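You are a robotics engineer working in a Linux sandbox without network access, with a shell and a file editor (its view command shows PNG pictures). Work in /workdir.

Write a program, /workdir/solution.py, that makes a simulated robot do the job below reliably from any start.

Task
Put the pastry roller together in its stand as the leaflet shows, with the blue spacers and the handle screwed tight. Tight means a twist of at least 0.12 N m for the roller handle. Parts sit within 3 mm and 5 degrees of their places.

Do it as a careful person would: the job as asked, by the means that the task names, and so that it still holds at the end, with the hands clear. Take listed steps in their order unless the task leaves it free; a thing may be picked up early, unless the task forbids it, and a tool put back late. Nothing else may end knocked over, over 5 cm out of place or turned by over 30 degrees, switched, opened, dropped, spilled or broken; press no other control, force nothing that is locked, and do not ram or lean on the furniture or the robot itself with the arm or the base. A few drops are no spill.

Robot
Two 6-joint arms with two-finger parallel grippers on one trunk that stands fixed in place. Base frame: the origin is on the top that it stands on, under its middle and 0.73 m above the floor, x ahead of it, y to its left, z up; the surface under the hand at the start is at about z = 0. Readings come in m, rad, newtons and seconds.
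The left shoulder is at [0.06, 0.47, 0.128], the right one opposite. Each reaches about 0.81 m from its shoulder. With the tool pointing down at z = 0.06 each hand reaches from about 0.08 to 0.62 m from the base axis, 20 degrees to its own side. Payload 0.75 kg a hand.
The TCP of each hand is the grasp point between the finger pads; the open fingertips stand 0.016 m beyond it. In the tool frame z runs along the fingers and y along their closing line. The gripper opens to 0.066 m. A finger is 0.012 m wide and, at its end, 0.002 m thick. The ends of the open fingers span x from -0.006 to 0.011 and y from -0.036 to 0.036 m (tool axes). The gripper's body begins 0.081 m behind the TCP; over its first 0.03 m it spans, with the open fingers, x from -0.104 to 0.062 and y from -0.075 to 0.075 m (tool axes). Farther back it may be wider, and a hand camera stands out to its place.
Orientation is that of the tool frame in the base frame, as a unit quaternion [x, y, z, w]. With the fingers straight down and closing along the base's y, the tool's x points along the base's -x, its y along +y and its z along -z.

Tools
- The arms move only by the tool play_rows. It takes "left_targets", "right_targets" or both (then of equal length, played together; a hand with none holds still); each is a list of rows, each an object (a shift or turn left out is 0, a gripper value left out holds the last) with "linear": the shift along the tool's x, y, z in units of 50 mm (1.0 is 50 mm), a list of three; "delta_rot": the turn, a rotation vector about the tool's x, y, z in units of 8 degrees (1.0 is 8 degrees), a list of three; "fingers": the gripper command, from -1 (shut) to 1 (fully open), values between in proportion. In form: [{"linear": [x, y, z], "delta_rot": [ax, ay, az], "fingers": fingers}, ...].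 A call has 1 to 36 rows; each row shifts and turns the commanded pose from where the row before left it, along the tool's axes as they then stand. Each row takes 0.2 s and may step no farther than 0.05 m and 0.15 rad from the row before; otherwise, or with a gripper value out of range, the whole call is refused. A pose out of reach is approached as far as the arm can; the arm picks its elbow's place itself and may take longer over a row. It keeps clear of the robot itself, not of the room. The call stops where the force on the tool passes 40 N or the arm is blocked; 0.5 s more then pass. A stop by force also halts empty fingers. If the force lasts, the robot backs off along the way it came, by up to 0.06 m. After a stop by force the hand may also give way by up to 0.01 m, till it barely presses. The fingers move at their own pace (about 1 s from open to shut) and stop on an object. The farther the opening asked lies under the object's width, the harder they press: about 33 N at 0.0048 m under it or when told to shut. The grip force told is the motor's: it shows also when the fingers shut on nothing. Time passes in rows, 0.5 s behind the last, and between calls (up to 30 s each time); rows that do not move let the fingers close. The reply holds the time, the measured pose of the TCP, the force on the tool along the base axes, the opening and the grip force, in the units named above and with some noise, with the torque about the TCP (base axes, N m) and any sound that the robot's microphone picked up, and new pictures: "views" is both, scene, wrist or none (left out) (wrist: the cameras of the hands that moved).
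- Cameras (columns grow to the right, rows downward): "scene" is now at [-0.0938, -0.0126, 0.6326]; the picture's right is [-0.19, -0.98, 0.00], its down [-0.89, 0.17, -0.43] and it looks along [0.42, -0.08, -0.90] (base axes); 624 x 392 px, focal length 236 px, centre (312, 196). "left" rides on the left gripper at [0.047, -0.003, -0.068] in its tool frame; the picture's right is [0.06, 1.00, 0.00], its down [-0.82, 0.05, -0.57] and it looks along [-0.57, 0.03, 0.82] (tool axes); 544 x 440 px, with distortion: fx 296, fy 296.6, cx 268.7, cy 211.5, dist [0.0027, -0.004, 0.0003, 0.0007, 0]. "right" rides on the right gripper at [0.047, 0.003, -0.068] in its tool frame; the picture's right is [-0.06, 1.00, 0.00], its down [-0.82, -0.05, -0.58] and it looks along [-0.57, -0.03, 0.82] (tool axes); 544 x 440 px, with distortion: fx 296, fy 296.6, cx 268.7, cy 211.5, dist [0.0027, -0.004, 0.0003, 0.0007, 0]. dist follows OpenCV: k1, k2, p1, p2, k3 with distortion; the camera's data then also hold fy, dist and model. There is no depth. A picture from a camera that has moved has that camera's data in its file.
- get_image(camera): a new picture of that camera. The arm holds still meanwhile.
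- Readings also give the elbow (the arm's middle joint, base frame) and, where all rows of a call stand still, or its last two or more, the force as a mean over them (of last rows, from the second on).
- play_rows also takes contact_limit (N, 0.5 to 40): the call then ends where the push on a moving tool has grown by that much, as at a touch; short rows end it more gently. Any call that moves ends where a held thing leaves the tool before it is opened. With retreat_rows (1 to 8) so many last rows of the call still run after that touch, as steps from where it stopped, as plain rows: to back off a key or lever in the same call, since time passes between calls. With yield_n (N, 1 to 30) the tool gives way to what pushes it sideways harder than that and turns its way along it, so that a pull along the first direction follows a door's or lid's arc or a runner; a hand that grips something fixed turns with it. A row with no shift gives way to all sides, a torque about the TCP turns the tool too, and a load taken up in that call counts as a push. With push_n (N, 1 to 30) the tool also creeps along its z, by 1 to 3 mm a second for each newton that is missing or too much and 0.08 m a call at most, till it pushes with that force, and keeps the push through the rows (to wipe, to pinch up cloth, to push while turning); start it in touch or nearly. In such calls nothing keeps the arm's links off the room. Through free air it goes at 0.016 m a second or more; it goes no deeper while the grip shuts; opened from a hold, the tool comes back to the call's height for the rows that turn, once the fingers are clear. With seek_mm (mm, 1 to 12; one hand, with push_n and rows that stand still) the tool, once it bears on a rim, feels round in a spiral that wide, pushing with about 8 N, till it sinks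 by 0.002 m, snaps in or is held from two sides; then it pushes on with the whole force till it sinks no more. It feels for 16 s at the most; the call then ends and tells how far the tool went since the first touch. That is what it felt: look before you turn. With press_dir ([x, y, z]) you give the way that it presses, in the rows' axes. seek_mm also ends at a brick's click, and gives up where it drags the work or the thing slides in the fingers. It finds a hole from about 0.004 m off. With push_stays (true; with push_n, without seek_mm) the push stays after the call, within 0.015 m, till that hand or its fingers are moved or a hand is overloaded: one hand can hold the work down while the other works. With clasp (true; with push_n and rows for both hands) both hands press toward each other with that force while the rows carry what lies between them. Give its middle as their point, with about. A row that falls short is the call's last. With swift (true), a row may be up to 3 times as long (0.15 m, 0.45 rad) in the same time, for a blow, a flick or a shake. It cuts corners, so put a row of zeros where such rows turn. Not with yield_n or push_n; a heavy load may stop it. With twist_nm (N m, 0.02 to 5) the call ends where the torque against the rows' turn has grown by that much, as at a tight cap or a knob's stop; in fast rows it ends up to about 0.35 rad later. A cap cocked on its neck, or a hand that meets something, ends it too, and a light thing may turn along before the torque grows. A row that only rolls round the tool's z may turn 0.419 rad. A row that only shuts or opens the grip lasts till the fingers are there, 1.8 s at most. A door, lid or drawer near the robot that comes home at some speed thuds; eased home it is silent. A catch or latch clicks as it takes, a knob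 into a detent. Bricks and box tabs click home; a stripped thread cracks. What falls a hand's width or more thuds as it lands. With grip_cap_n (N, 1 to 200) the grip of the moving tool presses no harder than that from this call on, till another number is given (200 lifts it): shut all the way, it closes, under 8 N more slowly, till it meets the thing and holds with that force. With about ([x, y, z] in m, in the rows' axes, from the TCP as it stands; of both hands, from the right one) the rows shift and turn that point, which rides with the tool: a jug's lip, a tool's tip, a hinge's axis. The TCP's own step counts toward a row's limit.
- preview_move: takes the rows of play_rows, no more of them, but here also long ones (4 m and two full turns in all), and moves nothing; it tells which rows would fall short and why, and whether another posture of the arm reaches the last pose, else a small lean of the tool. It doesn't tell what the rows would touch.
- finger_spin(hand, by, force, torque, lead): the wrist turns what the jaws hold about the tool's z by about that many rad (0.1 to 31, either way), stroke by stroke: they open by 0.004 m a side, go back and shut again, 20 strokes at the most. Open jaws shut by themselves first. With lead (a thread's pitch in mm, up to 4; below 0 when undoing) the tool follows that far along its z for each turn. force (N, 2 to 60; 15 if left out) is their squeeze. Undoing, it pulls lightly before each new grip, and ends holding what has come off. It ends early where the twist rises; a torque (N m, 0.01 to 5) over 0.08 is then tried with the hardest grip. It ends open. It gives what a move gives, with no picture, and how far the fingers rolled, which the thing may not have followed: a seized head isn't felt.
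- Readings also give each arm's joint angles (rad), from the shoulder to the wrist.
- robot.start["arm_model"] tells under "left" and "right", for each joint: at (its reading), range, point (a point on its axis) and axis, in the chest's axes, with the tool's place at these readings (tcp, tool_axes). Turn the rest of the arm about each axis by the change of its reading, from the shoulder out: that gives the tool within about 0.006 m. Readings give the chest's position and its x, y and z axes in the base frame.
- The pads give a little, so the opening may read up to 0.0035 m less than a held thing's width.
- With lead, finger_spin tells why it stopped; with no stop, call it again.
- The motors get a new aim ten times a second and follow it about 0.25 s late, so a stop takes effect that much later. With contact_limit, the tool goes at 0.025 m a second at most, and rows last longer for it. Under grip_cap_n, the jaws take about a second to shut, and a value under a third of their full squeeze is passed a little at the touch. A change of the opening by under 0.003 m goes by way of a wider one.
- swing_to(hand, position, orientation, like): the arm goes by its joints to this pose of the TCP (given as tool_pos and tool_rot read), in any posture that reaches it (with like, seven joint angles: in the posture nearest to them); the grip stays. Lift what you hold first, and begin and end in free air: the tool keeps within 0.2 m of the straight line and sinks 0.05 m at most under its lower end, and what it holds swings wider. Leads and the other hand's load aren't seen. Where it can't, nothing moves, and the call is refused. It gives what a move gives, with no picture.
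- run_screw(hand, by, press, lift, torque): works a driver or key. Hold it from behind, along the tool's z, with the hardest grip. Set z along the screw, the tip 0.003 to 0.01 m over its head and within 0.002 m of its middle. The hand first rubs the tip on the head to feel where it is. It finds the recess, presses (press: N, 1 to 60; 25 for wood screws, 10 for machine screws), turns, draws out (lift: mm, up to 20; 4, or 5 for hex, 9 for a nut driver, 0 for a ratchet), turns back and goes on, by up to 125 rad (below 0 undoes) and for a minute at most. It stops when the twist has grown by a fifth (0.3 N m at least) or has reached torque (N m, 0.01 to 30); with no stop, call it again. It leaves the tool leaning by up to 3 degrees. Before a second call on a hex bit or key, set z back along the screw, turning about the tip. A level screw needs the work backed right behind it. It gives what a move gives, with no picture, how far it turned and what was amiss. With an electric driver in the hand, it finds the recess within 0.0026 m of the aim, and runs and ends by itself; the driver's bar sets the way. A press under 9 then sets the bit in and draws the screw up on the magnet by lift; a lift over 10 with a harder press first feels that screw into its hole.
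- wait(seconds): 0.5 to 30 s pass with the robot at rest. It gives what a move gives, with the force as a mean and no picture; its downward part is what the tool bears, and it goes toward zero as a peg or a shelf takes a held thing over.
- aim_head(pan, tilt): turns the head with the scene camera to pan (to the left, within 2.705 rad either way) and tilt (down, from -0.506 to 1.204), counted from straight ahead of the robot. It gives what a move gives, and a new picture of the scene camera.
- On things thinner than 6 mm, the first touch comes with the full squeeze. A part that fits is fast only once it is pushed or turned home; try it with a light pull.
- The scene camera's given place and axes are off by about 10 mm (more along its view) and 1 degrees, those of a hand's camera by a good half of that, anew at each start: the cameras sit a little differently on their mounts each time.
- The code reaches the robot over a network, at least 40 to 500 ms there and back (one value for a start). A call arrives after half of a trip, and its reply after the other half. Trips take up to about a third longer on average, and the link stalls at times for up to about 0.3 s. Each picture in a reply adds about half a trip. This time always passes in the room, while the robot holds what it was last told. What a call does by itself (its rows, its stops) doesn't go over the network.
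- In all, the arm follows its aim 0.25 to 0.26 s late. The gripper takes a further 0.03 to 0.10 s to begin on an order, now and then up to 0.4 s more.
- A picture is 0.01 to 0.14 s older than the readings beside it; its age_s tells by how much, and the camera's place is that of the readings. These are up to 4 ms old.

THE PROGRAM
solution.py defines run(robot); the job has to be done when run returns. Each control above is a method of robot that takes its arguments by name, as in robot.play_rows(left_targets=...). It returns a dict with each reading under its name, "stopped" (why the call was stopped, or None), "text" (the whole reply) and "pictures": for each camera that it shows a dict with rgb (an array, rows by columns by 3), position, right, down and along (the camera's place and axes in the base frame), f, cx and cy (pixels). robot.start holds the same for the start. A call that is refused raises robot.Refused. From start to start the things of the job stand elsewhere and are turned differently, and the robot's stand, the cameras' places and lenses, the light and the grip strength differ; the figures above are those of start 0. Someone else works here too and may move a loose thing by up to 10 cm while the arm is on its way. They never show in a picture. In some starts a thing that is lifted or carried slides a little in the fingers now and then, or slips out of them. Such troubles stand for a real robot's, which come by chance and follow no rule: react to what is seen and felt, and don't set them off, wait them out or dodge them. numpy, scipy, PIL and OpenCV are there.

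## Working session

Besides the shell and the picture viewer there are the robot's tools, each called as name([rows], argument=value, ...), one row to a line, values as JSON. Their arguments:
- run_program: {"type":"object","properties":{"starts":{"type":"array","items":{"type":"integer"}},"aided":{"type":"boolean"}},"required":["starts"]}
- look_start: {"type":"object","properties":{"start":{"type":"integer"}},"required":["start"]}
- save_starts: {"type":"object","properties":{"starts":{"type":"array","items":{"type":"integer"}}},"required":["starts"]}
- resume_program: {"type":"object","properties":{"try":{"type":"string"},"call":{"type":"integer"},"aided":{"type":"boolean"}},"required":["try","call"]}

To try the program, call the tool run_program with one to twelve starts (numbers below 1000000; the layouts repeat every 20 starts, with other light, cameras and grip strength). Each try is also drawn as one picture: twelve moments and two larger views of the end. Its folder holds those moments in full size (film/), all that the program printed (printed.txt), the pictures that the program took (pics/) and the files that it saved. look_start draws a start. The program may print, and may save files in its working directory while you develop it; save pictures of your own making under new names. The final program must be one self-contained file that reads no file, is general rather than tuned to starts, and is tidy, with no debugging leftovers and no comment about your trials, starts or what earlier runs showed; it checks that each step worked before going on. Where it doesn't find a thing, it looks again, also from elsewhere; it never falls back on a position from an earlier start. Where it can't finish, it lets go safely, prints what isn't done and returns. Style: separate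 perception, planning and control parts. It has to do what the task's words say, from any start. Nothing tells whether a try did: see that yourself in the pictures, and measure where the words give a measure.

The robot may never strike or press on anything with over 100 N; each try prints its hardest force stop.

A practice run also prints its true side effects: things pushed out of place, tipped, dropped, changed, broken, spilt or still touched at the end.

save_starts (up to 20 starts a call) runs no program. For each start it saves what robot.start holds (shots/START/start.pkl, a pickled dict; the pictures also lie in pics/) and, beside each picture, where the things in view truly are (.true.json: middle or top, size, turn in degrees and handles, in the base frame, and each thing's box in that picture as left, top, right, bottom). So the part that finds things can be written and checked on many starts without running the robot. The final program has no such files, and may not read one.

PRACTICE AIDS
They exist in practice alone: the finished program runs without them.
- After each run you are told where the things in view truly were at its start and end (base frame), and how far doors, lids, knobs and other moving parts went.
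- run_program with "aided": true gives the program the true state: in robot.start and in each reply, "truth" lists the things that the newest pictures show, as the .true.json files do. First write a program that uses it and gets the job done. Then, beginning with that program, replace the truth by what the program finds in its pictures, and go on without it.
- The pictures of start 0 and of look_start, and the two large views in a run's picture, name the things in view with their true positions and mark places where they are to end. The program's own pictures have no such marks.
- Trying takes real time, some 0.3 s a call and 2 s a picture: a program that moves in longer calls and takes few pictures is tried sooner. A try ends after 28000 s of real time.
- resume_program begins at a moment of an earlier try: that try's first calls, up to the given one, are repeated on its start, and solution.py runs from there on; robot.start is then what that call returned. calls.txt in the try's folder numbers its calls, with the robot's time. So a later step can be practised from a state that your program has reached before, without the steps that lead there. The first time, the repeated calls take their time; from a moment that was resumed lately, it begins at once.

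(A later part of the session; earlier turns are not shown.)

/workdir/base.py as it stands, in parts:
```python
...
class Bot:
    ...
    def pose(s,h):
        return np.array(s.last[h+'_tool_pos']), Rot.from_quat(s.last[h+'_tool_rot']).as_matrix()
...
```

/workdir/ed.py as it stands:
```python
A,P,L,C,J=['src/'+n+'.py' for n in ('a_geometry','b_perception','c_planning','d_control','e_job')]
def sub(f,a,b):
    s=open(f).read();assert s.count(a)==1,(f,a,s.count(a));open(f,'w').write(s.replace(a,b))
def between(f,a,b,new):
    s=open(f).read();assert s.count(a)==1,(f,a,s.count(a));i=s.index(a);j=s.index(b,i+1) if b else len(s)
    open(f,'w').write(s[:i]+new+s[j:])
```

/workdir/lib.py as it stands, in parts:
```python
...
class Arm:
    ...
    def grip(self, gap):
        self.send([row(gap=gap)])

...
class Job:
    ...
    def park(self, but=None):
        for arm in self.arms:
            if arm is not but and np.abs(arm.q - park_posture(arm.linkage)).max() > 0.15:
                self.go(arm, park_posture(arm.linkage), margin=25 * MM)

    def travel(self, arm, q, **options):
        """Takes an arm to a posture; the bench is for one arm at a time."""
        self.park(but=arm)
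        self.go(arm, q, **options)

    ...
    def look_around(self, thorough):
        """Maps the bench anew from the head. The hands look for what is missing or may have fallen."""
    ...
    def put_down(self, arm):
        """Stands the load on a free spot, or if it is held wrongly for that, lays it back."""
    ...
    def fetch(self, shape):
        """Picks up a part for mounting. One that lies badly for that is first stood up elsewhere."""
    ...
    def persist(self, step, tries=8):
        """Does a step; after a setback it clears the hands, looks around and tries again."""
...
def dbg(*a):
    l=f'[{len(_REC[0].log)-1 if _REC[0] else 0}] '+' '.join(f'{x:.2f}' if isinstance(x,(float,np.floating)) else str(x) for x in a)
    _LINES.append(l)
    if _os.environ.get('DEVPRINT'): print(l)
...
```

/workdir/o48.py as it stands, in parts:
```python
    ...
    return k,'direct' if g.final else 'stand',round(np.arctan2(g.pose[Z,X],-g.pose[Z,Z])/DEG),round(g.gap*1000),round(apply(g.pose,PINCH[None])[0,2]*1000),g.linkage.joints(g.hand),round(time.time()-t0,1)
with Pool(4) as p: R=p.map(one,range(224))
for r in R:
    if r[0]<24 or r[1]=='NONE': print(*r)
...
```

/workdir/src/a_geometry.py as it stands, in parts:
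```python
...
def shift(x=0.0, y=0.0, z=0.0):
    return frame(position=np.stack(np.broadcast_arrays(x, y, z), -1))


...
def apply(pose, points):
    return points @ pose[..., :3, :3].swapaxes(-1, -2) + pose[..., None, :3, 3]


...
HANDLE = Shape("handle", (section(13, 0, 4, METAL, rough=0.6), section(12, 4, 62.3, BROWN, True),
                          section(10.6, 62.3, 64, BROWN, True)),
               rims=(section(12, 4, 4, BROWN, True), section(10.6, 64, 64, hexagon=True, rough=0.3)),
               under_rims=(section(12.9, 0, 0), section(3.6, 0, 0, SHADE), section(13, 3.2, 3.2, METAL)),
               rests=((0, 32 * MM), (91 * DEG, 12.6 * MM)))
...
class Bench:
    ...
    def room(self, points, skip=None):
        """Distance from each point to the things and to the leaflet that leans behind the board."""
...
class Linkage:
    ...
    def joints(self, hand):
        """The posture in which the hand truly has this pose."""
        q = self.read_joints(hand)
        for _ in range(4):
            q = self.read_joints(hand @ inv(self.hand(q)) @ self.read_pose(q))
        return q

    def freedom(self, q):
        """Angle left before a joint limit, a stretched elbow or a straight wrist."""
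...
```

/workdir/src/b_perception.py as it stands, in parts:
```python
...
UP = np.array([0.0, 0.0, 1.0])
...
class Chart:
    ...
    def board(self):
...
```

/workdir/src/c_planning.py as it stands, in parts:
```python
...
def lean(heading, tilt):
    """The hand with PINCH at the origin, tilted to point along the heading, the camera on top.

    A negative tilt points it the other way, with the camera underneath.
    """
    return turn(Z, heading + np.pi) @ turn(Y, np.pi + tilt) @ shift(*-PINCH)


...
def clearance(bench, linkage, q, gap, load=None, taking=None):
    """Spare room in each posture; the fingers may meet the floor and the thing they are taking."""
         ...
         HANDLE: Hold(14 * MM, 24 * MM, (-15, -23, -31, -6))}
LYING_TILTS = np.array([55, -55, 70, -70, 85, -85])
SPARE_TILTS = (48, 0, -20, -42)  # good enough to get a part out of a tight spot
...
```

```bash
cd /workdir && export OMP_NUM_THREADS=1; sed -e 's/^with Pool(4) as p: R=p.map(one,range(224))/exec(sys.argv[1])\nwith Pool(4) as p: R=[0]*24+p.map(one,[32,35,45,50,52,64,74,75,83,102,107,110,140,158,167,176,186,196,206,209,215])/' -e 's/^for r in R:/for r in R[24:]:/' o48.py > o49.py
echo straight; python3 o49.py 'lib.drawn_back=lambda h,share=1.0: h@shift(z=-.06*np.asarray(share))'
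echo moretilts; python3 o49.py 'lib.LYING_TILTS=np.array([55,-55,-45,62,-62,70,-70,78,-78,85,-85,95,-95])'
```

```text
straight
45 NONE [388.44 -41.82  21.  ] [ 0.18 -0.98]
50 NONE [104.71  -5.54  12.  ] [-0.82  0.58]
52 NONE [313.99   9.38  37.  ] [-0.99 -0.12]
64 NONE [438.53 -31.33  21.  ] [0.92 0.4 ]
74 NONE [419.86 -33.42  21.  ] [-0.45 -0.89]
107 NONE [237.93 341.66  12.  ] [0.5  0.87]
110 NONE [433.59 -40.05  21.  ] [-0.24 -0.97]
158 NONE [211.86 341.69  12.  ] [0.62 0.79]
167 NONE [123.95  69.6   12.  ] [-0.89 -0.45]
186 NONE [287.96  57.8   21.  ] [ 0.69 -0.72]
196 NONE [ 415.18 -116.36   21.  ] [-0.15 -0.99]
206 NONE [ 407.56 -139.25   21.  ] [ 1.   -0.02]
209 NONE [188.32  17.07  21.  ] [-0.39 -0.92]
Counter({'NONE': 13, 'direct': 8})
moretilts
35 NONE [ 439.79 -372.57   21.  ] [1.   0.01]
45 NONE [388.44 -41.82  21.  ] [ 0.18 -0.98]
50 NONE [104.71  -5.54  12.  ] [-0.82  0.58]
64 NONE [438.53 -31.33  21.  ] [0.92 0.4 ]
74 NONE [419.86 -33.42  21.  ] [-0.45 -0.89]
107 NONE [237.93 341.66  12.  ] [0.5  0.87]
110 NONE [433.59 -40.05  21.  ] [-0.24 -0.97]
158 NONE [211.86 341.69  12.  ] [0.62 0.79]
167 NONE [123.95  69.6   12.  ] [-0.89 -0.45]
186 NONE [287.96  57.8   21.  ] [ 0.69 -0.72]
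196 NONE [ 415.18 -116.36   21.  ] [-0.15 -0.99]
Counter({'NONE': 11, 'direct': 10})
```

```bash
cd /workdir && cat > /tmp/e.py <<'E'
from ed import *
sub(L,'LYING_TILTS = np.array([55, -55, 70, -70, 85, -85])','LYING_TILTS = np.outer((55, 63, 70, 78, 85, 93), (1, -1)).ravel()')
E
PYTHONPATH=. python3 /tmp/e.py; cat build.sh; cat > x_standup.py <<'E'

def _work(job):
    job.persist(job.survey,3);r=np.random.default_rng(int(abs(job.bench.stand.pose[0,3])*1e7))
    def again(drop):
        arm=job.fetch(HANDLE);dbg('HELD FINAL')
        if not drop: return job.put_down(arm)
        b=job.bench;side=np.sign(arm.linkage.shoulder[1])
        spots=apply(b.board.pose,r.uniform((-.09,.12,0),(.09,.25,0),(40,3))*(1,side,1));c=spots[b.room(spots+.01*UP).argmax()]
        hands=shift(*c)@shift(z=.06)@lean(r.uniform(-3,3,40),-r.uniform(-.6,-.4,40));q=arm.linkage.joints(hands)
        q=q[(arm.linkage.freedom(q)>.1)&(clearance(b,arm.linkage,q,.06,arm.load)>.01)][0]
        job.travel(arm,q);arm.load=None;arm.grip(.06);job.park();job.look_around(False)
    for k in range(4): job.persist(lambda: again(k<3),3)
Job.work=_work
E
./build.sh x_standup.py
```

```text
#!/bin/sh
cd /workdir; cat src/[a-e]_*.py "$@" src/z_dev.py > solution.py; cp solution.py lib.py; python3 -c "import lib"
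```

run_program(starts=[199,219,179,159,139,99,161,166])

```text
start 199: the program ran to its end; ended at 1028 s after 449 calls; force stops 0; side effects: none; picture: runs/027_start199/film.png
truly, at the start (base frame, m): roller axle middle [0.33, 0.1, 0.103], turned -70.0 degrees; fluted wheel middle [0.193, -0.212, 0.019], turned 81.0 degrees; blue spacer middle [0.32, -0.177, 0.014], turned -40.0 degrees; fluted wheel middle [0.191, -0.358, 0.019], turned 50.0 degrees; blue spacer middle [0.428, 0.07, 0.014], turned -88.0 degrees; fluted wheel middle [0.156, -0.095, 0.019], turned 159.0 degrees; blue spacer middle [0.41, 0.15, 0.014], turned -26.0 degrees; fluted wheel middle [0.333, -0.342, 0.019], turned 13.0 degrees; roller handle middle [0.096, -0.199, 0.013], turned -4.0 degrees; red spacer middle [0.36, 0.195, 0.019], turned -90.0 degrees; red spacer middle [0.24, 0.133, 0.019], turned -90.0 degrees; roller stand middle [0.28, -0.05, 0.034], turned -90.0 degrees; red spacer middle [0.27, 0.25, 0.019], turned -90.0 degrees; roller board middle [0.3, -0.05, 0.02], turned -90.0 degrees; roller leaflet middle [0.574, -0.049, 0.133], turned -91.0 degrees
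truly, at the end (base frame, m): roller axle middle [0.33, 0.1, 0.103], turned -70.0 degrees; fluted wheel middle [0.193, -0.212, 0.019], turned 81.0 degrees; blue spacer middle [0.32, -0.177, 0.014], turned -40.0 degrees; fluted wheel middle [0.191, -0.358, 0.019], turned 50.0 degrees; blue spacer middle [0.428, 0.07, 0.014], turned -88.0 degrees; fluted wheel middle [0.156, -0.095, 0.019], turned 159.0 degrees; blue spacer middle [0.41, 0.15, 0.014], turned -26.0 degrees; fluted wheel middle [0.333, -0.342, 0.019], turned 13.0 degrees; roller handle middle [0.182, 0.214, 0.041], turned 28.0 degrees; red spacer middle [0.27, 0.25, 0.019], turned -90.0 degrees; red spacer middle [0.36, 0.195, 0.019], turned -90.0 degrees; red spacer middle [0.24, 0.133, 0.019], turned -90.0 degrees
Trying again, as the handle could not be taken.
Trying again, as the handle could not be taken.
Giving up, as the handle could not be taken. Not done: mounting the axle, mounting the wheel, mounting the blue spacer, mounting the wheel, mounting the blue spacer, mounting the wheel, mounting the blue spacer, mounting the wheel, mounting the handle, tightening the handle.
real 970 cpu 146 mem 268

start 219: the program ran to its end; ended at 1022 s after 447 calls; force stops 0; side effects: none; picture: runs/027_start219/film.png
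truly, at the start (base frame, m): roller axle middle [0.33, 0.1, 0.103], turned -70.0 degrees; fluted wheel middle [0.193, -0.212, 0.019], turned 81.0 degrees; blue spacer middle [0.32, -0.177, 0.014], turned -40.0 degrees; fluted wheel middle [0.191, -0.358, 0.019], turned 50.0 degrees; blue spacer middle [0.428, 0.07, 0.014], turned -88.0 degrees; fluted wheel middle [0.156, -0.095, 0.019], turned 159.0 degrees; blue spacer middle [0.41, 0.15, 0.014], turned -26.0 degrees; fluted wheel middle [0.333, -0.342, 0.019], turned 13.0 degrees; roller handle middle [0.096, -0.199, 0.013], turned -4.0 degrees; red spacer middle [0.36, 0.195, 0.019], turned -90.0 degrees; red spacer middle [0.24, 0.133, 0.019], turned -90.0 degrees; red spacer middle [0.27, 0.25, 0.019], turned -90.0 degrees; roller stand middle [0.28, -0.05, 0.034], turned -90.0 degrees; roller board middle [0.3, -0.05, 0.02], turned -90.0 degrees; roller leaflet middle [0.574, -0.049, 0.133], turned -91.0 degrees
truly, at the end (base frame, m): roller axle middle [0.33, 0.1, 0.103], turned -70.0 degrees; fluted wheel middle [0.193, -0.212, 0.019], turned 81.0 degrees; blue spacer middle [0.32, -0.177, 0.014], turned -40.0 degrees; fluted wheel middle [0.191, -0.358, 0.019], turned 50.0 degrees; blue spacer middle [0.428, 0.07, 0.014], turned -88.0 degrees; fluted wheel middle [0.156, -0.095, 0.019], turned 159.0 degrees; blue spacer middle [0.41, 0.15, 0.014], turned -26.0 degrees; fluted wheel middle [0.333, -0.342, 0.019], turned 13.0 degrees; roller handle middle [0.183, 0.213, 0.041], turned 90.0 degrees; red spacer middle [0.27, 0.25, 0.019], turned -90.0 degrees; red spacer middle [0.36, 0.195, 0.019], turned -90.0 degrees; red spacer middle [0.24, 0.133, 0.019], turned -90.0 degrees
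Trying again, as the handle could not be taken.
Trying again, as the handle could not be taken.
Giving up, as the handle could not be taken. Not done: mounting the axle, mounting the wheel, mounting the blue spacer, mounting the wheel, mounting the blue spacer, mounting the wheel, mounting the blue spacer, mounting the wheel, mounting the handle, tightening the handle.
real 1008 cpu 169 mem 262

start 179: the program ran to its end; ended at 1138 s after 452 calls; force stops 0; side effects: none; picture: runs/027_start179/film.png
truly, at the start (base frame, m): roller axle middle [0.33, 0.1, 0.103], turned -70.0 degrees; fluted wheel middle [0.193, -0.212, 0.019], turned 81.0 degrees; blue spacer middle [0.32, -0.177, 0.014], turned -40.0 degrees; fluted wheel middle [0.191, -0.358, 0.019], turned 50.0 degrees; blue spacer middle [0.428, 0.07, 0.014], turned -88.0 degrees; fluted wheel middle [0.156, -0.095, 0.019], turned 159.0 degrees; blue spacer middle [0.41, 0.15, 0.014], turned -26.0 degrees; fluted wheel middle [0.333, -0.342, 0.019], turned 13.0 degrees; roller handle middle [0.096, -0.199, 0.013], turned -4.0 degrees; red spacer middle [0.36, 0.195, 0.019], turned -90.0 degrees; red spacer middle [0.24, 0.133, 0.019], turned -90.0 degrees; roller stand middle [0.28, -0.05, 0.034], turned -90.0 degrees; roller board middle [0.3, -0.05, 0.02], turned -90.0 degrees; red spacer middle [0.27, 0.25, 0.019], turned -90.0 degrees; roller leaflet middle [0.574, -0.049, 0.133], turned -91.0 degrees
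truly, at the end (base frame, m): roller axle middle [0.33, 0.1, 0.103], turned -70.0 degrees; fluted wheel middle [0.193, -0.212, 0.019], turned 81.0 degrees; blue spacer middle [0.32, -0.177, 0.014], turned -40.0 degrees; fluted wheel middle [0.191, -0.358, 0.019], turned 50.0 degrees; blue spacer middle [0.428, 0.07, 0.014], turned -88.0 degrees; fluted wheel middle [0.156, -0.095, 0.019], turned 159.0 degrees; blue spacer middle [0.41, 0.15, 0.014], turned -26.0 degrees; fluted wheel middle [0.333, -0.342, 0.019], turned 13.0 degrees; roller handle middle [0.182, 0.214, 0.041], turned 29.0 degrees; red spacer middle [0.27, 0.25, 0.019], turned -90.0 degrees; red spacer middle [0.36, 0.195, 0.019], turned -90.0 degrees; red spacer middle [0.24, 0.133, 0.019], turned -90.0 degrees
Trying again, as the handle could not be taken.
Trying again, as the handle could not be taken.
Giving up, as the handle could not be taken. Not done: mounting the axle, mounting the wheel, mounting the blue spacer, mounting the wheel, mounting the blue spacer, mounting the wheel, mounting the blue spacer, mounting the wheel, mounting the handle, tightening the handle.
real 1043 cpu 171 mem 265

start 159: the program ran to its end; ended at 1050 s after 467 calls; force stops 0; side effects: none; picture: runs/027_start159/film.png
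truly, at the start (base frame, m): roller axle middle [0.33, 0.1, 0.103], turned -70.0 degrees; fluted wheel middle [0.193, -0.212, 0.019], turned 81.0 degrees; blue spacer middle [0.32, -0.177, 0.014], turned -40.0 degrees; fluted wheel middle [0.191, -0.358, 0.019], turned 50.0 degrees; blue spacer middle [0.428, 0.07, 0.014], turned -88.0 degrees; fluted wheel middle [0.156, -0.095, 0.019], turned 159.0 degrees; blue spacer middle [0.41, 0.15, 0.014], turned -26.0 degrees; fluted wheel middle [0.333, -0.342, 0.019], turned 13.0 degrees; roller handle middle [0.096, -0.199, 0.013], turned -4.0 degrees; red spacer middle [0.36, 0.195, 0.019], turned -90.0 degrees; red spacer middle [0.24, 0.133, 0.019], turned -90.0 degrees; roller stand middle [0.28, -0.05, 0.034], turned -90.0 degrees; roller board middle [0.3, -0.05, 0.02], turned -90.0 degrees; red spacer middle [0.27, 0.25, 0.019], turned -90.0 degrees; roller leaflet middle [0.574, -0.049, 0.133], turned -91.0 degrees
truly, at the end (base frame, m): roller axle middle [0.33, 0.1, 0.103], turned -70.0 degrees; fluted wheel middle [0.193, -0.212, 0.019], turned 81.0 degrees; blue spacer middle [0.32, -0.177, 0.014], turned -40.0 degrees; fluted wheel middle [0.191, -0.358, 0.019], turned 50.0 degrees; blue spacer middle [0.428, 0.07, 0.014], turned -88.0 degrees; fluted wheel middle [0.156, -0.095, 0.019], turned 159.0 degrees; blue spacer middle [0.41, 0.15, 0.014], turned -26.0 degrees; fluted wheel middle [0.333, -0.342, 0.019], turned 13.0 degrees; roller handle middle [0.179, 0.212, 0.041], turned 88.0 degrees; red spacer middle [0.27, 0.25, 0.019], turned -90.0 degrees; red spacer middle [0.36, 0.195, 0.019], turned -90.0 degrees; red spacer middle [0.24, 0.133, 0.019], turned -90.0 degrees
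Trying again, as the handle could not be taken.
Trying again, as the handle could not be taken.
Giving up, as the handle could not be taken. Not done: mounting the axle, mounting the wheel, mounting the blue spacer, mounting the wheel, mounting the blue spacer, mounting the wheel, mounting the blue spacer, mounting the wheel, mounting the handle, tightening the handle.
real 954 cpu 135 mem 266

start 139: the program ran to its end; ended at 1012 s after 447 calls; force stops 0; side effects: none; picture: runs/027_start139/film.png
truly, at the start (base frame, m): roller axle middle [0.33, 0.1, 0.103], turned -70.0 degrees; fluted wheel middle [0.193, -0.212, 0.019], turned 81.0 degrees; blue spacer middle [0.32, -0.177, 0.014], turned -40.0 degrees; fluted wheel middle [0.191, -0.358, 0.019], turned 50.0 degrees; blue spacer middle [0.428, 0.07, 0.014], turned -88.0 degrees; fluted wheel middle [0.156, -0.095, 0.019], turned 159.0 degrees; blue spacer middle [0.41, 0.15, 0.014], turned -26.0 degrees; fluted wheel middle [0.333, -0.342, 0.019], turned 13.0 degrees; roller handle middle [0.096, -0.199, 0.013], turned -4.0 degrees; red spacer middle [0.36, 0.195, 0.019], turned -90.0 degrees; red spacer middle [0.24, 0.133, 0.019], turned -90.0 degrees; red spacer middle [0.27, 0.25, 0.019], turned -90.0 degrees; roller stand middle [0.28, -0.05, 0.034], turned -90.0 degrees; roller board middle [0.3, -0.05, 0.02], turned -90.0 degrees; roller leaflet middle [0.574, -0.049, 0.133], turned -91.0 degrees
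truly, at the end (base frame, m): roller axle middle [0.33, 0.1, 0.103], turned -70.0 degrees; fluted wheel middle [0.193, -0.212, 0.019], turned 81.0 degrees; blue spacer middle [0.32, -0.177, 0.014], turned -40.0 degrees; fluted wheel middle [0.191, -0.358, 0.019], turned 50.0 degrees; blue spacer middle [0.428, 0.07, 0.014], turned -88.0 degrees; fluted wheel middle [0.156, -0.095, 0.019], turned 159.0 degrees; blue spacer middle [0.41, 0.15, 0.014], turned -26.0 degrees; fluted wheel middle [0.333, -0.342, 0.019], turned 13.0 degrees; roller handle middle [0.181, 0.214, 0.041], turned 89.0 degrees; red spacer middle [0.27, 0.25, 0.019], turned -90.0 degrees; red spacer middle [0.36, 0.195, 0.019], turned -90.0 degrees; red spacer middle [0.24, 0.133, 0.019], turned -90.0 degrees
Trying again, as the handle could not be taken.
Trying again, as the handle could not be taken.
Giving up, as the handle could not be taken. Not done: mounting the axle, mounting the wheel, mounting the blue spacer, mounting the wheel, mounting the blue spacer, mounting the wheel, mounting the blue spacer, mounting the wheel, mounting the handle, tightening the handle.
real 995 cpu 143 mem 264

start 99: the program ran to its end; ended at 1014 s after 449 calls; force stops 0; side effects: none; picture: runs/027_start99/film.png
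truly, at the start (base frame, m): roller axle middle [0.33, 0.1, 0.103], turned -70.0 degrees; fluted wheel middle [0.193, -0.212, 0.019], turned 81.0 degrees; blue spacer middle [0.32, -0.177, 0.014], turned -40.0 degrees; fluted wheel middle [0.191, -0.358, 0.019], turned 50.0 degrees; blue spacer middle [0.428, 0.07, 0.014], turned -88.0 degrees; fluted wheel middle [0.156, -0.095, 0.019], turned 159.0 degrees; blue spacer middle [0.41, 0.15, 0.014], turned -26.0 degrees; fluted wheel middle [0.333, -0.342, 0.019], turned 13.0 degrees; roller handle middle [0.096, -0.199, 0.013], turned -4.0 degrees; red spacer middle [0.36, 0.195, 0.019], turned -90.0 degrees; red spacer middle [0.24, 0.133, 0.019], turned -90.0 degrees; roller stand middle [0.28, -0.05, 0.034], turned -90.0 degrees; red spacer middle [0.27, 0.25, 0.019], turned -90.0 degrees; roller board middle [0.3, -0.05, 0.02], turned -90.0 degrees; roller leaflet middle [0.574, -0.049, 0.133], turned -91.0 degrees
truly, at the end (base frame, m): roller axle middle [0.33, 0.1, 0.103], turned -70.0 degrees; fluted wheel middle [0.193, -0.212, 0.019], turned 81.0 degrees; blue spacer middle [0.32, -0.177, 0.014], turned -40.0 degrees; fluted wheel middle [0.191, -0.358, 0.019], turned 50.0 degrees; blue spacer middle [0.428, 0.07, 0.014], turned -88.0 degrees; fluted wheel middle [0.156, -0.095, 0.019], turned 159.0 degrees; blue spacer middle [0.41, 0.15, 0.014], turned -26.0 degrees; fluted wheel middle [0.333, -0.342, 0.019], turned 13.0 degrees; roller handle middle [0.18, 0.213, 0.041], turned 89.0 degrees; red spacer middle [0.27, 0.25, 0.019], turned -90.0 degrees; red spacer middle [0.36, 0.195, 0.019], turned -90.0 degrees; red spacer middle [0.24, 0.133, 0.019], turned -90.0 degrees
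Trying again, as the handle could not be taken.
Trying again, as the handle could not be taken.
Giving up, as the handle could not be taken. Not done: mounting the axle, mounting the wheel, mounting the blue spacer, mounting the wheel, mounting the blue spacer, mounting the wheel, mounting the blue spacer, mounting the wheel, mounting the handle, tightening the handle.
real 971 cpu 166 mem 269

start 161: the program ran to its end; ended at 1143 s after 423 calls; force stops 0; side effects: none; picture: runs/027_start161/film.png
truly, at the start (base frame, m): roller axle middle [0.38, 0.15, 0.103], turned -70.0 degrees; fluted wheel middle [0.459, 0.072, 0.019], turned 42.0 degrees; blue spacer middle [0.307, -0.113, 0.014], turned 59.0 degrees; fluted wheel middle [0.201, -0.185, 0.019], turned -5.0 degrees; blue spacer middle [0.426, 0.19, 0.014], turned -28.0 degrees; fluted wheel middle [0.313, -0.274, 0.019], turned 81.0 degrees; blue spacer middle [0.193, 0.099, 0.014], turned 23.0 degrees; fluted wheel middle [0.454, -0.034, 0.019], turned 107.0 degrees; roller handle middle [0.443, -0.143, 0.041], turned -21.0 degrees; red spacer middle [0.29, 0.183, 0.019], turned -90.0 degrees; roller stand middle [0.33, 0.0, 0.034], turned -90.0 degrees; roller board middle [0.35, 0.0, 0.02], turned -90.0 degrees; red spacer middle [0.41, 0.245, 0.019], turned -90.0 degrees; red spacer middle [0.32, 0.3, 0.019], turned -90.0 degrees; roller leaflet middle [0.62, 0.0, 0.133], turned -90.0 degrees
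truly, at the end (base frame, m): roller axle middle [0.38, 0.15, 0.103], turned -70.0 degrees; fluted wheel middle [0.459, 0.072, 0.019], turned 42.0 degrees; blue spacer middle [0.307, -0.113, 0.014], turned 59.0 degrees; fluted wheel middle [0.201, -0.185, 0.019], turned -5.0 degrees; blue spacer middle [0.426, 0.19, 0.014], turned -28.0 degrees; fluted wheel middle [0.313, -0.274, 0.019], turned 81.0 degrees; blue spacer middle [0.193, 0.099, 0.014], turned 23.0 degrees; fluted wheel middle [0.454, -0.034, 0.019], turned 107.0 degrees; roller handle middle [0.229, 0.262, 0.041], turned 61.0 degrees; red spacer middle [0.32, 0.3, 0.019], turned -90.0 degrees; red spacer middle [0.41, 0.245, 0.019], turned -90.0 degrees; red spacer middle [0.29, 0.183, 0.019], turned -90.0 degrees
Trying again, as stopped in row 8 (right hand): the held thing left the tool; the commanded pose is now the measured one.
Trying again, as the handle could not be taken.
Giving up, as the handle could not be taken. Not done: mounting the axle, mounting the wheel, mounting the blue spacer, mounting the wheel, mounting the blue spacer, mounting the wheel, mounting the blue spacer, mounting the wheel, mounting the handle, tightening the handle.
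real 961 cpu 123 mem 269

start 166: the program ran to its end; ended at 1012 s after 452 calls; force stops 0; side effects: none; picture: runs/027_start166/film.png
truly, at the start (base frame, m): roller axle middle [0.33, 0.15, 0.103], turned -70.0 degrees; fluted wheel middle [0.132, -0.196, 0.019], turned 99.0 degrees; blue spacer middle [0.438, -0.095, 0.014], turned 61.0 degrees; fluted wheel middle [0.244, -0.3, 0.019], turned 173.0 degrees; blue spacer middle [0.182, 0.269, 0.014], turned -152.0 degrees; fluted wheel middle [0.16, -0.009, 0.019], turned 41.0 degrees; blue spacer middle [0.146, 0.105, 0.014], turned 136.0 degrees; fluted wheel middle [0.427, -0.177, 0.019], turned 179.0 degrees; roller handle middle [0.426, -0.278, 0.041], turned 170.0 degrees; roller stand middle [0.28, 0.0, 0.034], turned -90.0 degrees; red spacer middle [0.24, 0.183, 0.019], turned -90.0 degrees; red spacer middle [0.36, 0.245, 0.019], turned -90.0 degrees; roller board middle [0.3, 0.0, 0.02], turned -90.0 degrees; red spacer middle [0.27, 0.3, 0.019], turned -90.0 degrees; roller leaflet middle [0.57, 0.0, 0.133], turned -90.0 degrees
truly, at the end (base frame, m): roller axle middle [0.33, 0.15, 0.103], turned -70.0 degrees; fluted wheel middle [0.132, -0.196, 0.019], turned 99.0 degrees; blue spacer middle [0.438, -0.095, 0.014], turned 61.0 degrees; fluted wheel middle [0.244, -0.3, 0.019], turned 173.0 degrees; blue spacer middle [0.182, 0.269, 0.014], turned -152.0 degrees; fluted wheel middle [0.16, -0.009, 0.019], turned 41.0 degrees; blue spacer middle [0.146, 0.105, 0.014], turned 136.0 degrees; fluted wheel middle [0.427, -0.177, 0.019], turned 179.0 degrees; roller handle middle [0.241, -0.131, 0.041], turned -150.0 degrees; red spacer middle [0.27, 0.3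, 0.019], turned -90.0 degrees; red spacer middle [0.36, 0.245, 0.019], turned -90.0 degrees; red spacer middle [0.24, 0.183, 0.019], turned -90.0 degrees; blue tray middle [0.445, -0.83, 0.013], turned -90.0 degrees
Trying again, as the handle could not be taken.
Trying again, as the handle could not be taken.
Giving up, as the handle could not be taken. Not done: mounting the axle, mounting the wheel, mounting the blue spacer, mounting the wheel, mounting the blue spacer, mounting the wheel, mounting the blue spacer, mounting the wheel, mounting the handle, tightening the handle.
real 928 cpu 142 mem 265
```

```bash
cd /workdir && ls && grep -E "fetch|SETBACK|LANDED" runs/027_start199/dbg.txt | head -40; wc -l src/*.py
```

```text
ax.py
base.py
build.sh
cap.py
ed.py
exp1.py
final.py
final_v1.py
final_v2.py
hp.py
lib.py
lib23.py
mont.py
o1.py
o10.py
o11.py
o12.py
o13.py
o14.py
o15.py
o16.py
o17.py
o18.py
o19.py
o2.py
o20.py
o21.py
o22.py
o23.py
o24.py
o25.py
o26.py
o27.py
o28.py
o29.py
o3.py
o30.py
o31.py
o32.py
o33.py
o34.py
o35.py
o36.py
o37.py
o38.py
o39.py
o4.py
o40.py
o41.py
o42.py
o43.py
o44.py
o45.py
o46.py
o47.py
o48.py
o49.py
o5.py
o6.py
o7.py
o8.py
o9.py
pics
rp.py
runs
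sh.py
shots
solution.py
src
src_v1
src_v2
src_v3
src_v4
src_v5
st.py
start0
t1.py
t2.py
t3.py
tt.py
v
vis0.py
x1.py
x_mischief.py
x_standup.py
xh.py
[55] fetch handle right False [  99.55 -191.17   12.37] 91.53 tilt -55.00 44.00 [ 1.79  0.4   2.   -0.52  1.43 -1.25]
[61] LANDED [-2.68  5.01  4.73]
[73] fetch handle right False [ 394.23 -236.15   41.  ] 0.00 tilt -15.00 44.00 [ 0.48  0.23  1.96  0.27  0.86 -1.3 ]
[87] fetch handle right False [180.54  24.87  41.  ] 0.00 tilt -15.00 44.00 [ 1.31  0.45  1.61  0.06  0.84 -0.33]
[101] fetch handle right False [180.54  24.87  41.  ] 0.00 tilt -15.00 44.00 [ 1.31  0.45  1.61  0.06  0.84 -0.33]
[116] fetch handle right False [180.54  24.87  41.  ] 0.00 tilt -15.00 44.00 [ 1.31  0.45  1.61  0.06  0.84 -0.33]
[133] fetch handle right False [180.54  24.87  41.  ] 0.00 tilt -15.00 44.00 [ 1.31  0.45  1.61  0.06  0.84 -0.33]
[150] fetch handle right False [180.54  24.87  41.  ] 0.00 tilt -15.00 44.00 [ 1.31  0.45  1.61  0.06  0.84 -0.33]
[165] fetch handle right False [180.54  24.87  41.  ] 0.00 tilt -15.00 44.00 [ 1.31  0.45  1.61  0.06  0.84 -0.33]
[180] SETBACK the handle could not be taken
[189] fetch handle left False [180.77  25.13  41.15] 0.00 tilt -15.00 44.00 [-1.4   0.38  1.7   0.21  0.86 -0.95]
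[203] fetch handle left False [177.76 222.85  41.  ] 0.00 tilt -15.00 44.00 [-1.32 -0.08  2.37  0.32  0.78 -1.55]
[217] fetch handle left False [177.76 222.85  41.  ] 0.00 tilt -15.00 44.00 [-1.32 -0.08  2.37  0.32  0.78 -1.55]
[232] fetch handle left False [177.76 222.85  41.  ] 0.00 tilt -15.00 44.00 [-1.32 -0.08  2.37  0.32  0.78 -1.55]
[246] fetch handle left False [177.76 222.85  41.  ] 0.00 tilt -15.00 44.00 [-1.32 -0.08  2.37  0.32  0.78 -1.55]
[260] fetch handle left False [177.76 222.85  41.  ] 0.00 tilt -15.00 44.00 [-1.32 -0.08  2.37  0.32  0.78 -1.55]
[274] fetch handle left False [177.76 222.85  41.  ] 0.00 tilt -15.00 44.00 [-1.32 -0.08  2.37  0.32  0.78 -1.55]
[289] fetch handle left False [177.76 222.85  41.  ] 0.00 tilt -15.00 44.00 [-1.32 -0.08  2.37  0.32  0.78 -1.55]
[303] SETBACK the handle could not be taken
[331] fetch handle left False [177.96 222.83  41.4 ] 0.00 tilt -15.00 44.00 [-1.28  0.06  2.19  0.2   1.04 -2.38]
[345] fetch handle left False [177.76 222.85  41.  ] 0.00 tilt -15.00 44.00 [-1.32 -0.08  2.37  0.32  0.78 -1.55]
[361] fetch handle left False [177.76 222.85  41.  ] 0.00 tilt -15.00 44.00 [-1.32 -0.08  2.37  0.32  0.78 -1.55]
[375] fetch handle left False [177.76 222.85  41.  ] 0.00 tilt -15.00 44.00 [-1.32 -0.08  2.37  0.32  0.78 -1.55]
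[389] fetch handle left False [177.76 222.85  41.  ] 0.00 tilt -15.00 44.00 [-1.32 -0.08  2.37  0.32  0.78 -1.55]
[404] fetch handle left False [177.76 222.85  41.  ] 0.00 tilt -15.00 44.00 [-1.32 -0.08  2.37  0.32  0.78 -1.55]
[418] fetch handle left False [177.76 222.85  41.  ] 0.00 tilt -15.00 44.00 [-1.32 -0.08  2.37  0.32  0.78 -1.55]
[434] fetch handle left False [177.76 222.85  41.  ] 0.00 tilt -15.00 44.00 [-1.32 -0.08  2.37  0.32  0.78 -1.55]
[448] SETBACK the handle could not be taken
  363 src/a_geometry.py
  695 src/b_perception.py
  299 src/c_planning.py
  190 src/d_control.py
  395 src/e_job.py
   70 src/z_dev.py
 2012 total
```

```bash
cd /workdir && cat src/e_job.py
```

```text
# ======================================================================================
# The job
# ======================================================================================

HIGH_TOUR, MIDDLE_TOUR, LOW_TOUR = (0.24, 0.28), (0.11, 0.16), (0.06, 0.12)
# Where a part is offered to its entry, try by try: millimetres off in x and y, and degrees turned.
OFFERS = ((0, 0, 0), (0, 0, 0), (1.5, 0, 12), (-1.5, 0, -12), (0, 1.5, 0), (0, -1.5, 0))
# The fingers' gaps round the handle. Shut all the way, they would squeeze it out as they turn it.
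FREE_GAP, SPINNING_GAP, TIGHTENING_GAP = 44 * MM, 22.5 * MM, 18 * MM
TIGHT = 0.12  # N m


class Job:
    def __init__(self, robot):
        self.robot, self.random = robot, np.random.default_rng(0)
        self.arms = [Arm(robot, name) for name in ("left", "right")]
        self.bench = None
        self.head_error = np.eye(4)
        self.offered = False  # whether the next part may already be in the stand
        self.screwed, self.tight = 0.0, False

    # ---- Getting about

    def arm_of(self, linkage):
        return next(arm for arm in self.arms if arm.linkage is linkage)

    def arm_near(self, thing):
        return min(self.arms, key=lambda arm: norm(arm.linkage.shoulder - thing.middle))

    def go(self, arm, q, gap=None, margin=12 * MM):
        route = plan_route(self.bench, arm.linkage, arm.q, q, max(arm.gap, gap or 0), arm.load, margin)
        arm.follow(route, gap=gap)

    def park(self, but=None):
        for arm in self.arms:
            if arm is not but and np.abs(arm.q - park_posture(arm.linkage)).max() > 0.15:
                self.go(arm, park_posture(arm.linkage), margin=25 * MM)

    def travel(self, arm, q, **options):
        """Takes an arm to a posture; the bench is for one arm at a time."""
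        self.park(but=arm)
        self.go(arm, q, **options)

    # ---- Looking

    def overview(self, glance=0.0):
        """A picture from the head, turned aside by up to the angle glance."""
        pan, tilt = (0, 1.0) + self.random.uniform(-glance, glance, 2)
        view = View(self.robot.aim_head(pan=float(pan), tilt=float(tilt))["pictures"]["scene"])
        view.pose = view.pose @ self.head_error
        return view

    def tour(self, arm, heights, count, target=None):
        postures = tour_postures(self.bench, arm.linkage, heights, count, self.random, target)
        views = []
        for q in postures[::-1 if arm.q[5] > 0 else 1]:
            self.travel(arm, q, gap=FULL_GAP, margin=25 * MM)
            views.append(arm.look())
        return views

    def find_bench(self):
        """Takes the arms out of the head's sight and finds the board. Returns the view of it."""
        for arm in self.arms:
            up = straight_line(arm.linkage, arm.hand, shift(z=max(0, 0.26 - arm.hand[Z, 3])) @ arm.hand)
            arm.follow(np.vstack([up, joint_line(up[-1], park_posture(arm.linkage))]), gap=FULL_GAP)
        fixed = [Thing(ARM_BASE, shift(*arm.linkage.shoulder[:2])) for arm in self.arms]
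        for glance in (0, 0.1, 0.15, 0.2):
            view = self.overview(glance)
            board = Chart(view).board()
            if board:
                self.bench = Bench(board, fixed + [Thing(MAST, shift())])
                return view
        raise Setback("the board is not in sight")

    def survey(self):
        """Maps the bench, and learns from the things on it where the hands and cameras truly are."""
        views = [self.find_bench()]
        bench, head = self.bench, views[0].pose
        find_stand(bench, views)
        take_stock(bench, views)
        for arm in self.arms:
            high = self.tour(arm, HIGH_TOUR, 6)
            views += high
            jaws = find_jaws(high)
            calibrate(views, landmarks_of(bench), (45, 15, 0))
            find_stand(bench, views)
            take_stock(bench, views)
            if not bench.stand or not bench.of(AXLE):
                raise Setback("the stand and the axle are not both in sight")
            views += self.tour(arm, LOW_TOUR, 4)
            agreement = calibrate(views, landmarks_of(bench), (15, 0))
            dbg('calibrated', jaws, agreement, six(arm.linkage.mount @ nudge(arm.linkage.errors[14:]) @ arm.linkage.jaws), arm.linkage.errors * 1000)
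            if jaws < 0.8 or agreement < 0.6:
                raise Setback(f"the {arm.name} hand's pictures do not agree with each other")
        self.head_error = self.head_error @ inv(head) @ views[0].pose
        bench.fixed.append(Thing(CUP, shift(*bench.of(AXLE)[0].pose[:2, 3], BOARD_TOP)))
        self.inspect([thing for thing in bench.loose if not thing.upright], views)

    def inspect(self, things, views):
        """Has the hands look at things from close by, and takes stock again with these views added."""
        for thing in things:
            with suppress(Setback):
                views = views + self.tour(self.arm_near(thing), MIDDLE_TOUR, 3, thing.middle)
        if things:
            take_stock(self.bench, views)

    def look_around(self, thorough):
        """Maps the bench anew from the head. The hands look for what is missing or may have fallen."""
        bench, views = self.bench, [self.overview(0.1 * thorough)]
        with suppress(Setback):
            track_stand(bench, views)
        take_stock(bench, views)
        if thorough or not bench.complete:
            for arm in self.arms:
                views += self.tour(arm, HIGH_TOUR, 4)
            if thorough:
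                (track_stand if bench.built else find_stand)(bench, views)
            take_stock(bench, views)
        self.inspect([thing for thing in bench.loose if thing.shape is AXLE or not thing.upright], views)

    def sits(self, part, arm=None):
        """Whether a part is in its place, as seen by an arm that is there, or else from around it."""
        bench = self.bench
        if arm and in_place(bench, part, arm.look()):
            return True
        views = self.tour(self.arm_near(part), LOW_TOUR, 3, part.middle)
        seat = inv(bench.stand.pose) @ part.pose
        track_stand(bench, views)
        part.pose = bench.stand.pose @ seat
        return any(in_place(bench, part, view) for view in views)

    # ---- Taking and leaving things

    def reach_for(self, arm, grasp):
        """Brings the open fingers round a thing. False if it turns out to lie otherwise than known."""
        self.travel(arm, arm.linkage.joints(drawn_back(grasp.hand)), gap=grasp.gap)
        if not grasp.follow(find_again(self.bench, grasp.thing, arm.look())):
            return False
        arm.slide(drawn_back(grasp.hand, 0.06), 10 * MM)
        if not grasp.follow(find_again(self.bench, grasp.thing, arm.look())):
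            arm.slide(drawn_back(arm.hand))
            return False
        arm.settle(grasp.hand, across=1.2 * MM, height=MM)
        return True

    def take(self, arm, thing):
        arm.grip(0)
        arm.load = in_fingers(thing, arm.hand)
        arm.took_from = arm.hand @ arm.load.pose
        dbg('gap', arm.gap * 1000, arm.reading('grip_force'))
        if not -4 * MM < arm.gap - HOLDS[thing.shape].width < 1.5 * MM:
            self.let_go(arm, NARROW_PLAY)
            raise Setback(f"the fingers did not get the {thing.shape.name}")
        self.bench.loose.remove(thing)
        arm.slide(shift(z=45 * MM) @ arm.hand, 10 * MM)
        find_load(arm.load, arm.look())

    def let_go(self, arm, play):
        gap, arm.load = max(arm.gap, HOLDS[arm.load.shape].width) + play, None
        arm.grip(gap)
        arm.slide(drawn_back(arm.hand), 12 * MM)

    def put_down(self, arm):
        """Stands the load on a free spot, or if it is held wrongly for that, lays it back."""
        load = arm.load
        cost, place = plan_standing(self.bench, arm.linkage, load)
        if np.isinf(cost):
            place = arm.took_from
        self.travel(arm, arm.linkage.joints(shift(z=45 * MM) @ place @ inv(load.pose)))
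        with suppress(Setback):
            find_load(load, arm.look())
        with suppress(Stopped):
            for z in (35 * MM, -3 * MM):
                arm.slide(shift(z=z) @ place @ inv(load.pose), 6 * MM, free=False)
        self.bench.loose.append(Thing(load.shape, place))
        self.let_go(arm, WIDE_PLAY if np.isfinite(cost) else NARROW_PLAY)

    def fetch(self, shape):
        """Picks up a part for mounting. One that lies badly for that is first stood up elsewhere."""
        for _ in range(8):
            grasp = plan_fetch(self.bench, {arm.linkage: arm.q for arm in self.arms}, shape)
            arm = self.arm_of(grasp.linkage)
            dbg('fetch', shape.name, arm.name, grasp.final, grasp.thing.middle * 1000, tilt_of(grasp.thing.pose) / DEG, 'tilt', np.arctan2(grasp.pose[Z, X], -grasp.pose[Z, Z]) / DEG, grasp.gap * 1000, arm.linkage.joints(grasp.hand))
            if self.reach_for(arm, grasp):
                self.take(arm, grasp.thing)
                if grasp.final:
                    return arm
                self.put_down(arm)
        raise Setback(f"the {shape.name} could not be taken")

    # ---- Mounting a part

    def line_up(self, arm, looks):
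        """Sees the load and the entry in the same pictures. Returns the load's pose at the entry."""
        bench, load, views = self.bench, arm.load, []
        cost, entry = plan_mounting(bench, arm.linkage, load)
        if np.isinf(cost):
            raise Setback(f"the {load.shape.name} cannot be mounted as it is held")
        turned = inv(bench.entry) @ entry
        sides = entry @ shift(z=APPROACH) @ inv(load.pose) @ beside(load)
        for hand in sorted(sides, key=lambda hand: norm((hand - arm.hand)[:3, 3]))[:looks]:
            self.travel(arm, arm.linkage.joints(hand))
            views.append(arm.look())
            find_load(load, views[-1])
        track_stand(bench, views)
        return frame((bench.entry @ turned)[:3, :3], find_entry(bench, views))

    def lower(self, arm, entry):
        """Leads the load down from the entry in growing steps. False if it does not go in."""
        load = arm.load

        def hand_at(depth):
            return entry @ shift(z=-depth) @ inv(load.pose)

        def reached():
            return -(inv(entry) @ arm.hand @ load.pose)[Z, 3]

        arm.slide(hand_at(-APPROACH))
        find_load(load, arm.look())
        planned = plan_depth(self.bench, arm.linkage, load, entry)
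        end, enough = (planned, 12 * MM) if load.shape.bore else (planned + 4 * MM, planned - 6.5 * MM)
        with suppress(Stopped):
            arm.settle(hand_at(-4 * MM), load.pose[:3, 3])
            for depth in [step * MM for step in (3, 8, 16, 30, 60) if (step + 3) * MM < end] + [end]:
                arm.slide(hand_at(depth), 2 * MM + depth / 15, free=False)
                dbg('down', depth * 1000, six(inv(entry) @ arm.hand @ load.pose), arm.reading('contact_force'))
                if depth - reached() > 6.5 * MM:
                    break
        if arm.holding and reached() < enough:
            with suppress(Setback):
                find_load(load, arm.look())
            if reached() < enough:
                arm.slide(hand_at(-2.5 * APPROACH), 6 * MM)
                return False
        return True

    def mount(self, arm):
        """Offers the load to its entry until it goes in, and leaves it there."""
        for attempt, (x, y, angle) in enumerate(OFFERS):
            entry = self.line_up(arm, 2 if attempt or arm.load.shape is HANDLE else 1)
            self.offered = True
            if self.lower(arm, entry @ shift(x * MM, y * MM) @ turn(Z, angle * DEG)):
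                return self.let_go(arm, MOUNTING_PLAY)
        raise Setback(f"the {arm.load.shape.name} does not go into its place")

    def add_part(self):
        """Does the leaflet's next step, and sees that the part sits where it should."""
        bench = self.bench
        part = Thing(LEAFLET[len(bench.built)][0], bench.seat)
        self.offered = self.offered and self.sits(part)
        if not self.offered:
            arm = self.fetch(part.shape)
            self.mount(arm)
            part.pose = bench.seat
            if not self.sits(part, arm):
                raise Setback(f"the {part.shape.name} is not in its place")
        bench.built.append(part)
        self.offered = False

    # ---- Screwing the handle down

    def straddle(self, arm, tilt, near):
        """Centres the open fingers on two flats of the handle, with the last joint near an angle."""
        handle = self.bench.built[-1]
        in_place(self.bench, handle, arm.look())
        q = spin_posture(arm.linkage, handle, tilt)
        q[5] = near + wrap(q[5] - near, 60 * DEG)
        if abs(q[5] - arm.q[5]) > 0.05:
            arm.roll(q[5] - arm.q[5])
        arm.settle(arm.linkage.hand(q), across=1.2 * MM, tries=4)

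    def run_down(self, arm):
        """Spins the handle on with a light grip, slowly near the thread's end, until it resists."""
        handle, flats = self.bench.built[-1], arm.q[5]
        for _ in range(2 * THREAD_TURNS + 2):
            free = THREAD_TURNS * 2 * np.pi - 0.45 - self.screwed
            stroke, pace = (min(free, 270 * DEG), 0.4) if free > 0.1 else (120 * DEG, 0.08)
            start = -stroke / 2 + wrap(flats + stroke / 2, 60 * DEG)
            arm.roll(start - arm.q[5], gap=FREE_GAP)
            try:
                arm.roll(stroke, pace, SPINNING_GAP, twist_nm=TIGHT)
            except Stopped:
                return arm.grip(FREE_GAP)
            finally:
                flats = arm.q[5]
                self.screwed += flats - start
                sunk = THREAD_PITCH * (flats - start) / (2 * np.pi)
                handle.pose = handle.pose @ turn(Z, start - flats) @ shift(z=-sunk)
                dbg('stroke', self.screwed / 2 / np.pi, arm.twist, arm.gap * 1000, arm.hand[:3, 3] * 1000)
        arm.grip(FREE_GAP)
        raise Setback("the handle turns on without getting tight")

    def tighten(self, arm):
        """Turns on in small steps with a firm grip, until the twist is well over the one asked."""
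        arm.roll(-0.2)
        arm.roll(0.2, 0.05)
        friction, twists = max(arm.twist, 0), [0, 0]
        for gap in (SPINNING_GAP, TIGHTENING_GAP):
            arm.grip(gap)
        prised_open = arm.gap + 0.8 * MM
        with suppress(Stopped):
            while len(twists) < 22 and twists[-1] < 2.7 * TIGHT and arm.gap < prised_open:
                arm.roll(2 * DEG)
                twists.append(arm.twist - friction)
        self.tight = np.mean(sorted(twists)[-2:]) > 1.6 * TIGHT
        dbg('tighten', friction, np.array(twists), arm.gap * 1000, arm.reading('grip_force'))
        arm.grip(FREE_GAP)

    def confirm_handle(self, arm):
        if not self.sits(self.bench.built[-1], arm):
            self.bench.built.pop()
            self.offered, self.screwed, self.tight = True, 0.0, False
            raise Setback("the handle is not in its place")

    def screw_handle(self):
        bench = self.bench
        if len(bench.built) < len(LEAFLET):
            self.add_part()
        handle = bench.built[-1]
        linkage, tilt = plan_spin([arm.linkage for arm in self.arms], handle)
        arm = self.arm_of(linkage)
        end = bench.stand.pose[Z, 3] + LEAFLET[-1][1] - THREAD_TURNS * THREAD_PITCH

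        def astride():
            return linkage.hand(spin_posture(linkage, handle, tilt))

        self.travel(arm, linkage.joints(drawn_back(astride())), gap=FULL_GAP)
        self.confirm_handle(arm)
        self.travel(arm, linkage.joints(drawn_back(astride())))
        arm.slide(astride(), 10 * MM)
        home = arm.q[5]
        try:
            self.straddle(arm, tilt, home)
            for _ in range(8):
                if self.tight:
                    break
                self.run_down(arm)
                self.straddle(arm, tilt, home)
                if self.screwed > (THREAD_TURNS - 0.25) * 2 * np.pi or handle.pose[Z, 3] < end + 2 * MM:
                    self.tighten(arm)
        finally:
            arm.roll(home - arm.q[5], gap=FULL_GAP)
            arm.slide(drawn_back(arm.hand), 10 * MM)
        self.confirm_handle(arm)
        if not self.tight:
            raise Setback("the handle does not get tight")

    # ---- The whole

    def clear_hands(self):
        """Puts down what a hand still holds, and takes both arms away."""
        for arm in self.arms:
            if arm.holding:
                self.put_down(arm)
            arm.load = None
        self.park()

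    def persist(self, step, tries=8):
        """Does a step; after a setback it clears the hands, looks around and tries again."""
        for attempt in range(tries):
            try:
                if attempt and self.bench:
                    self.clear_hands()
                    if step != self.survey:
                        self.look_around(thorough=attempt > 1)
                return step()
            except (Setback, self.robot.Refused) as setback:
                dbg('SETBACK', setback)
                if attempt == tries - 1:
                    raise
                print(f"Trying again, as {setback}.")

    def work(self):
        self.persist(self.survey, 3)
        for _ in LEAFLET:
            self.persist(self.add_part)
        self.persist(self.screw_handle, 4)

    def undone(self):
        built = len(self.bench.built) if self.bench else 0
        steps = [f"mounting the {shape.name}" for shape, _ in LEAFLET[built:]]
        return steps + ["tightening the handle"] * (not self.tight)


def run(robot):
    job = Job(robot)
    try:
        job.work()
        print("The pastry roller is put together, and its handle is tight.")
    except (Setback, robot.Refused) as setback:
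        print(f"Giving up, as {setback}. Not done: {', '.join(job.undone()) or 'the last check'}.")
    finally:
        if job.bench:
            with suppress(Setback, robot.Refused):
                job.persist(job.clear_hands, 3)
```

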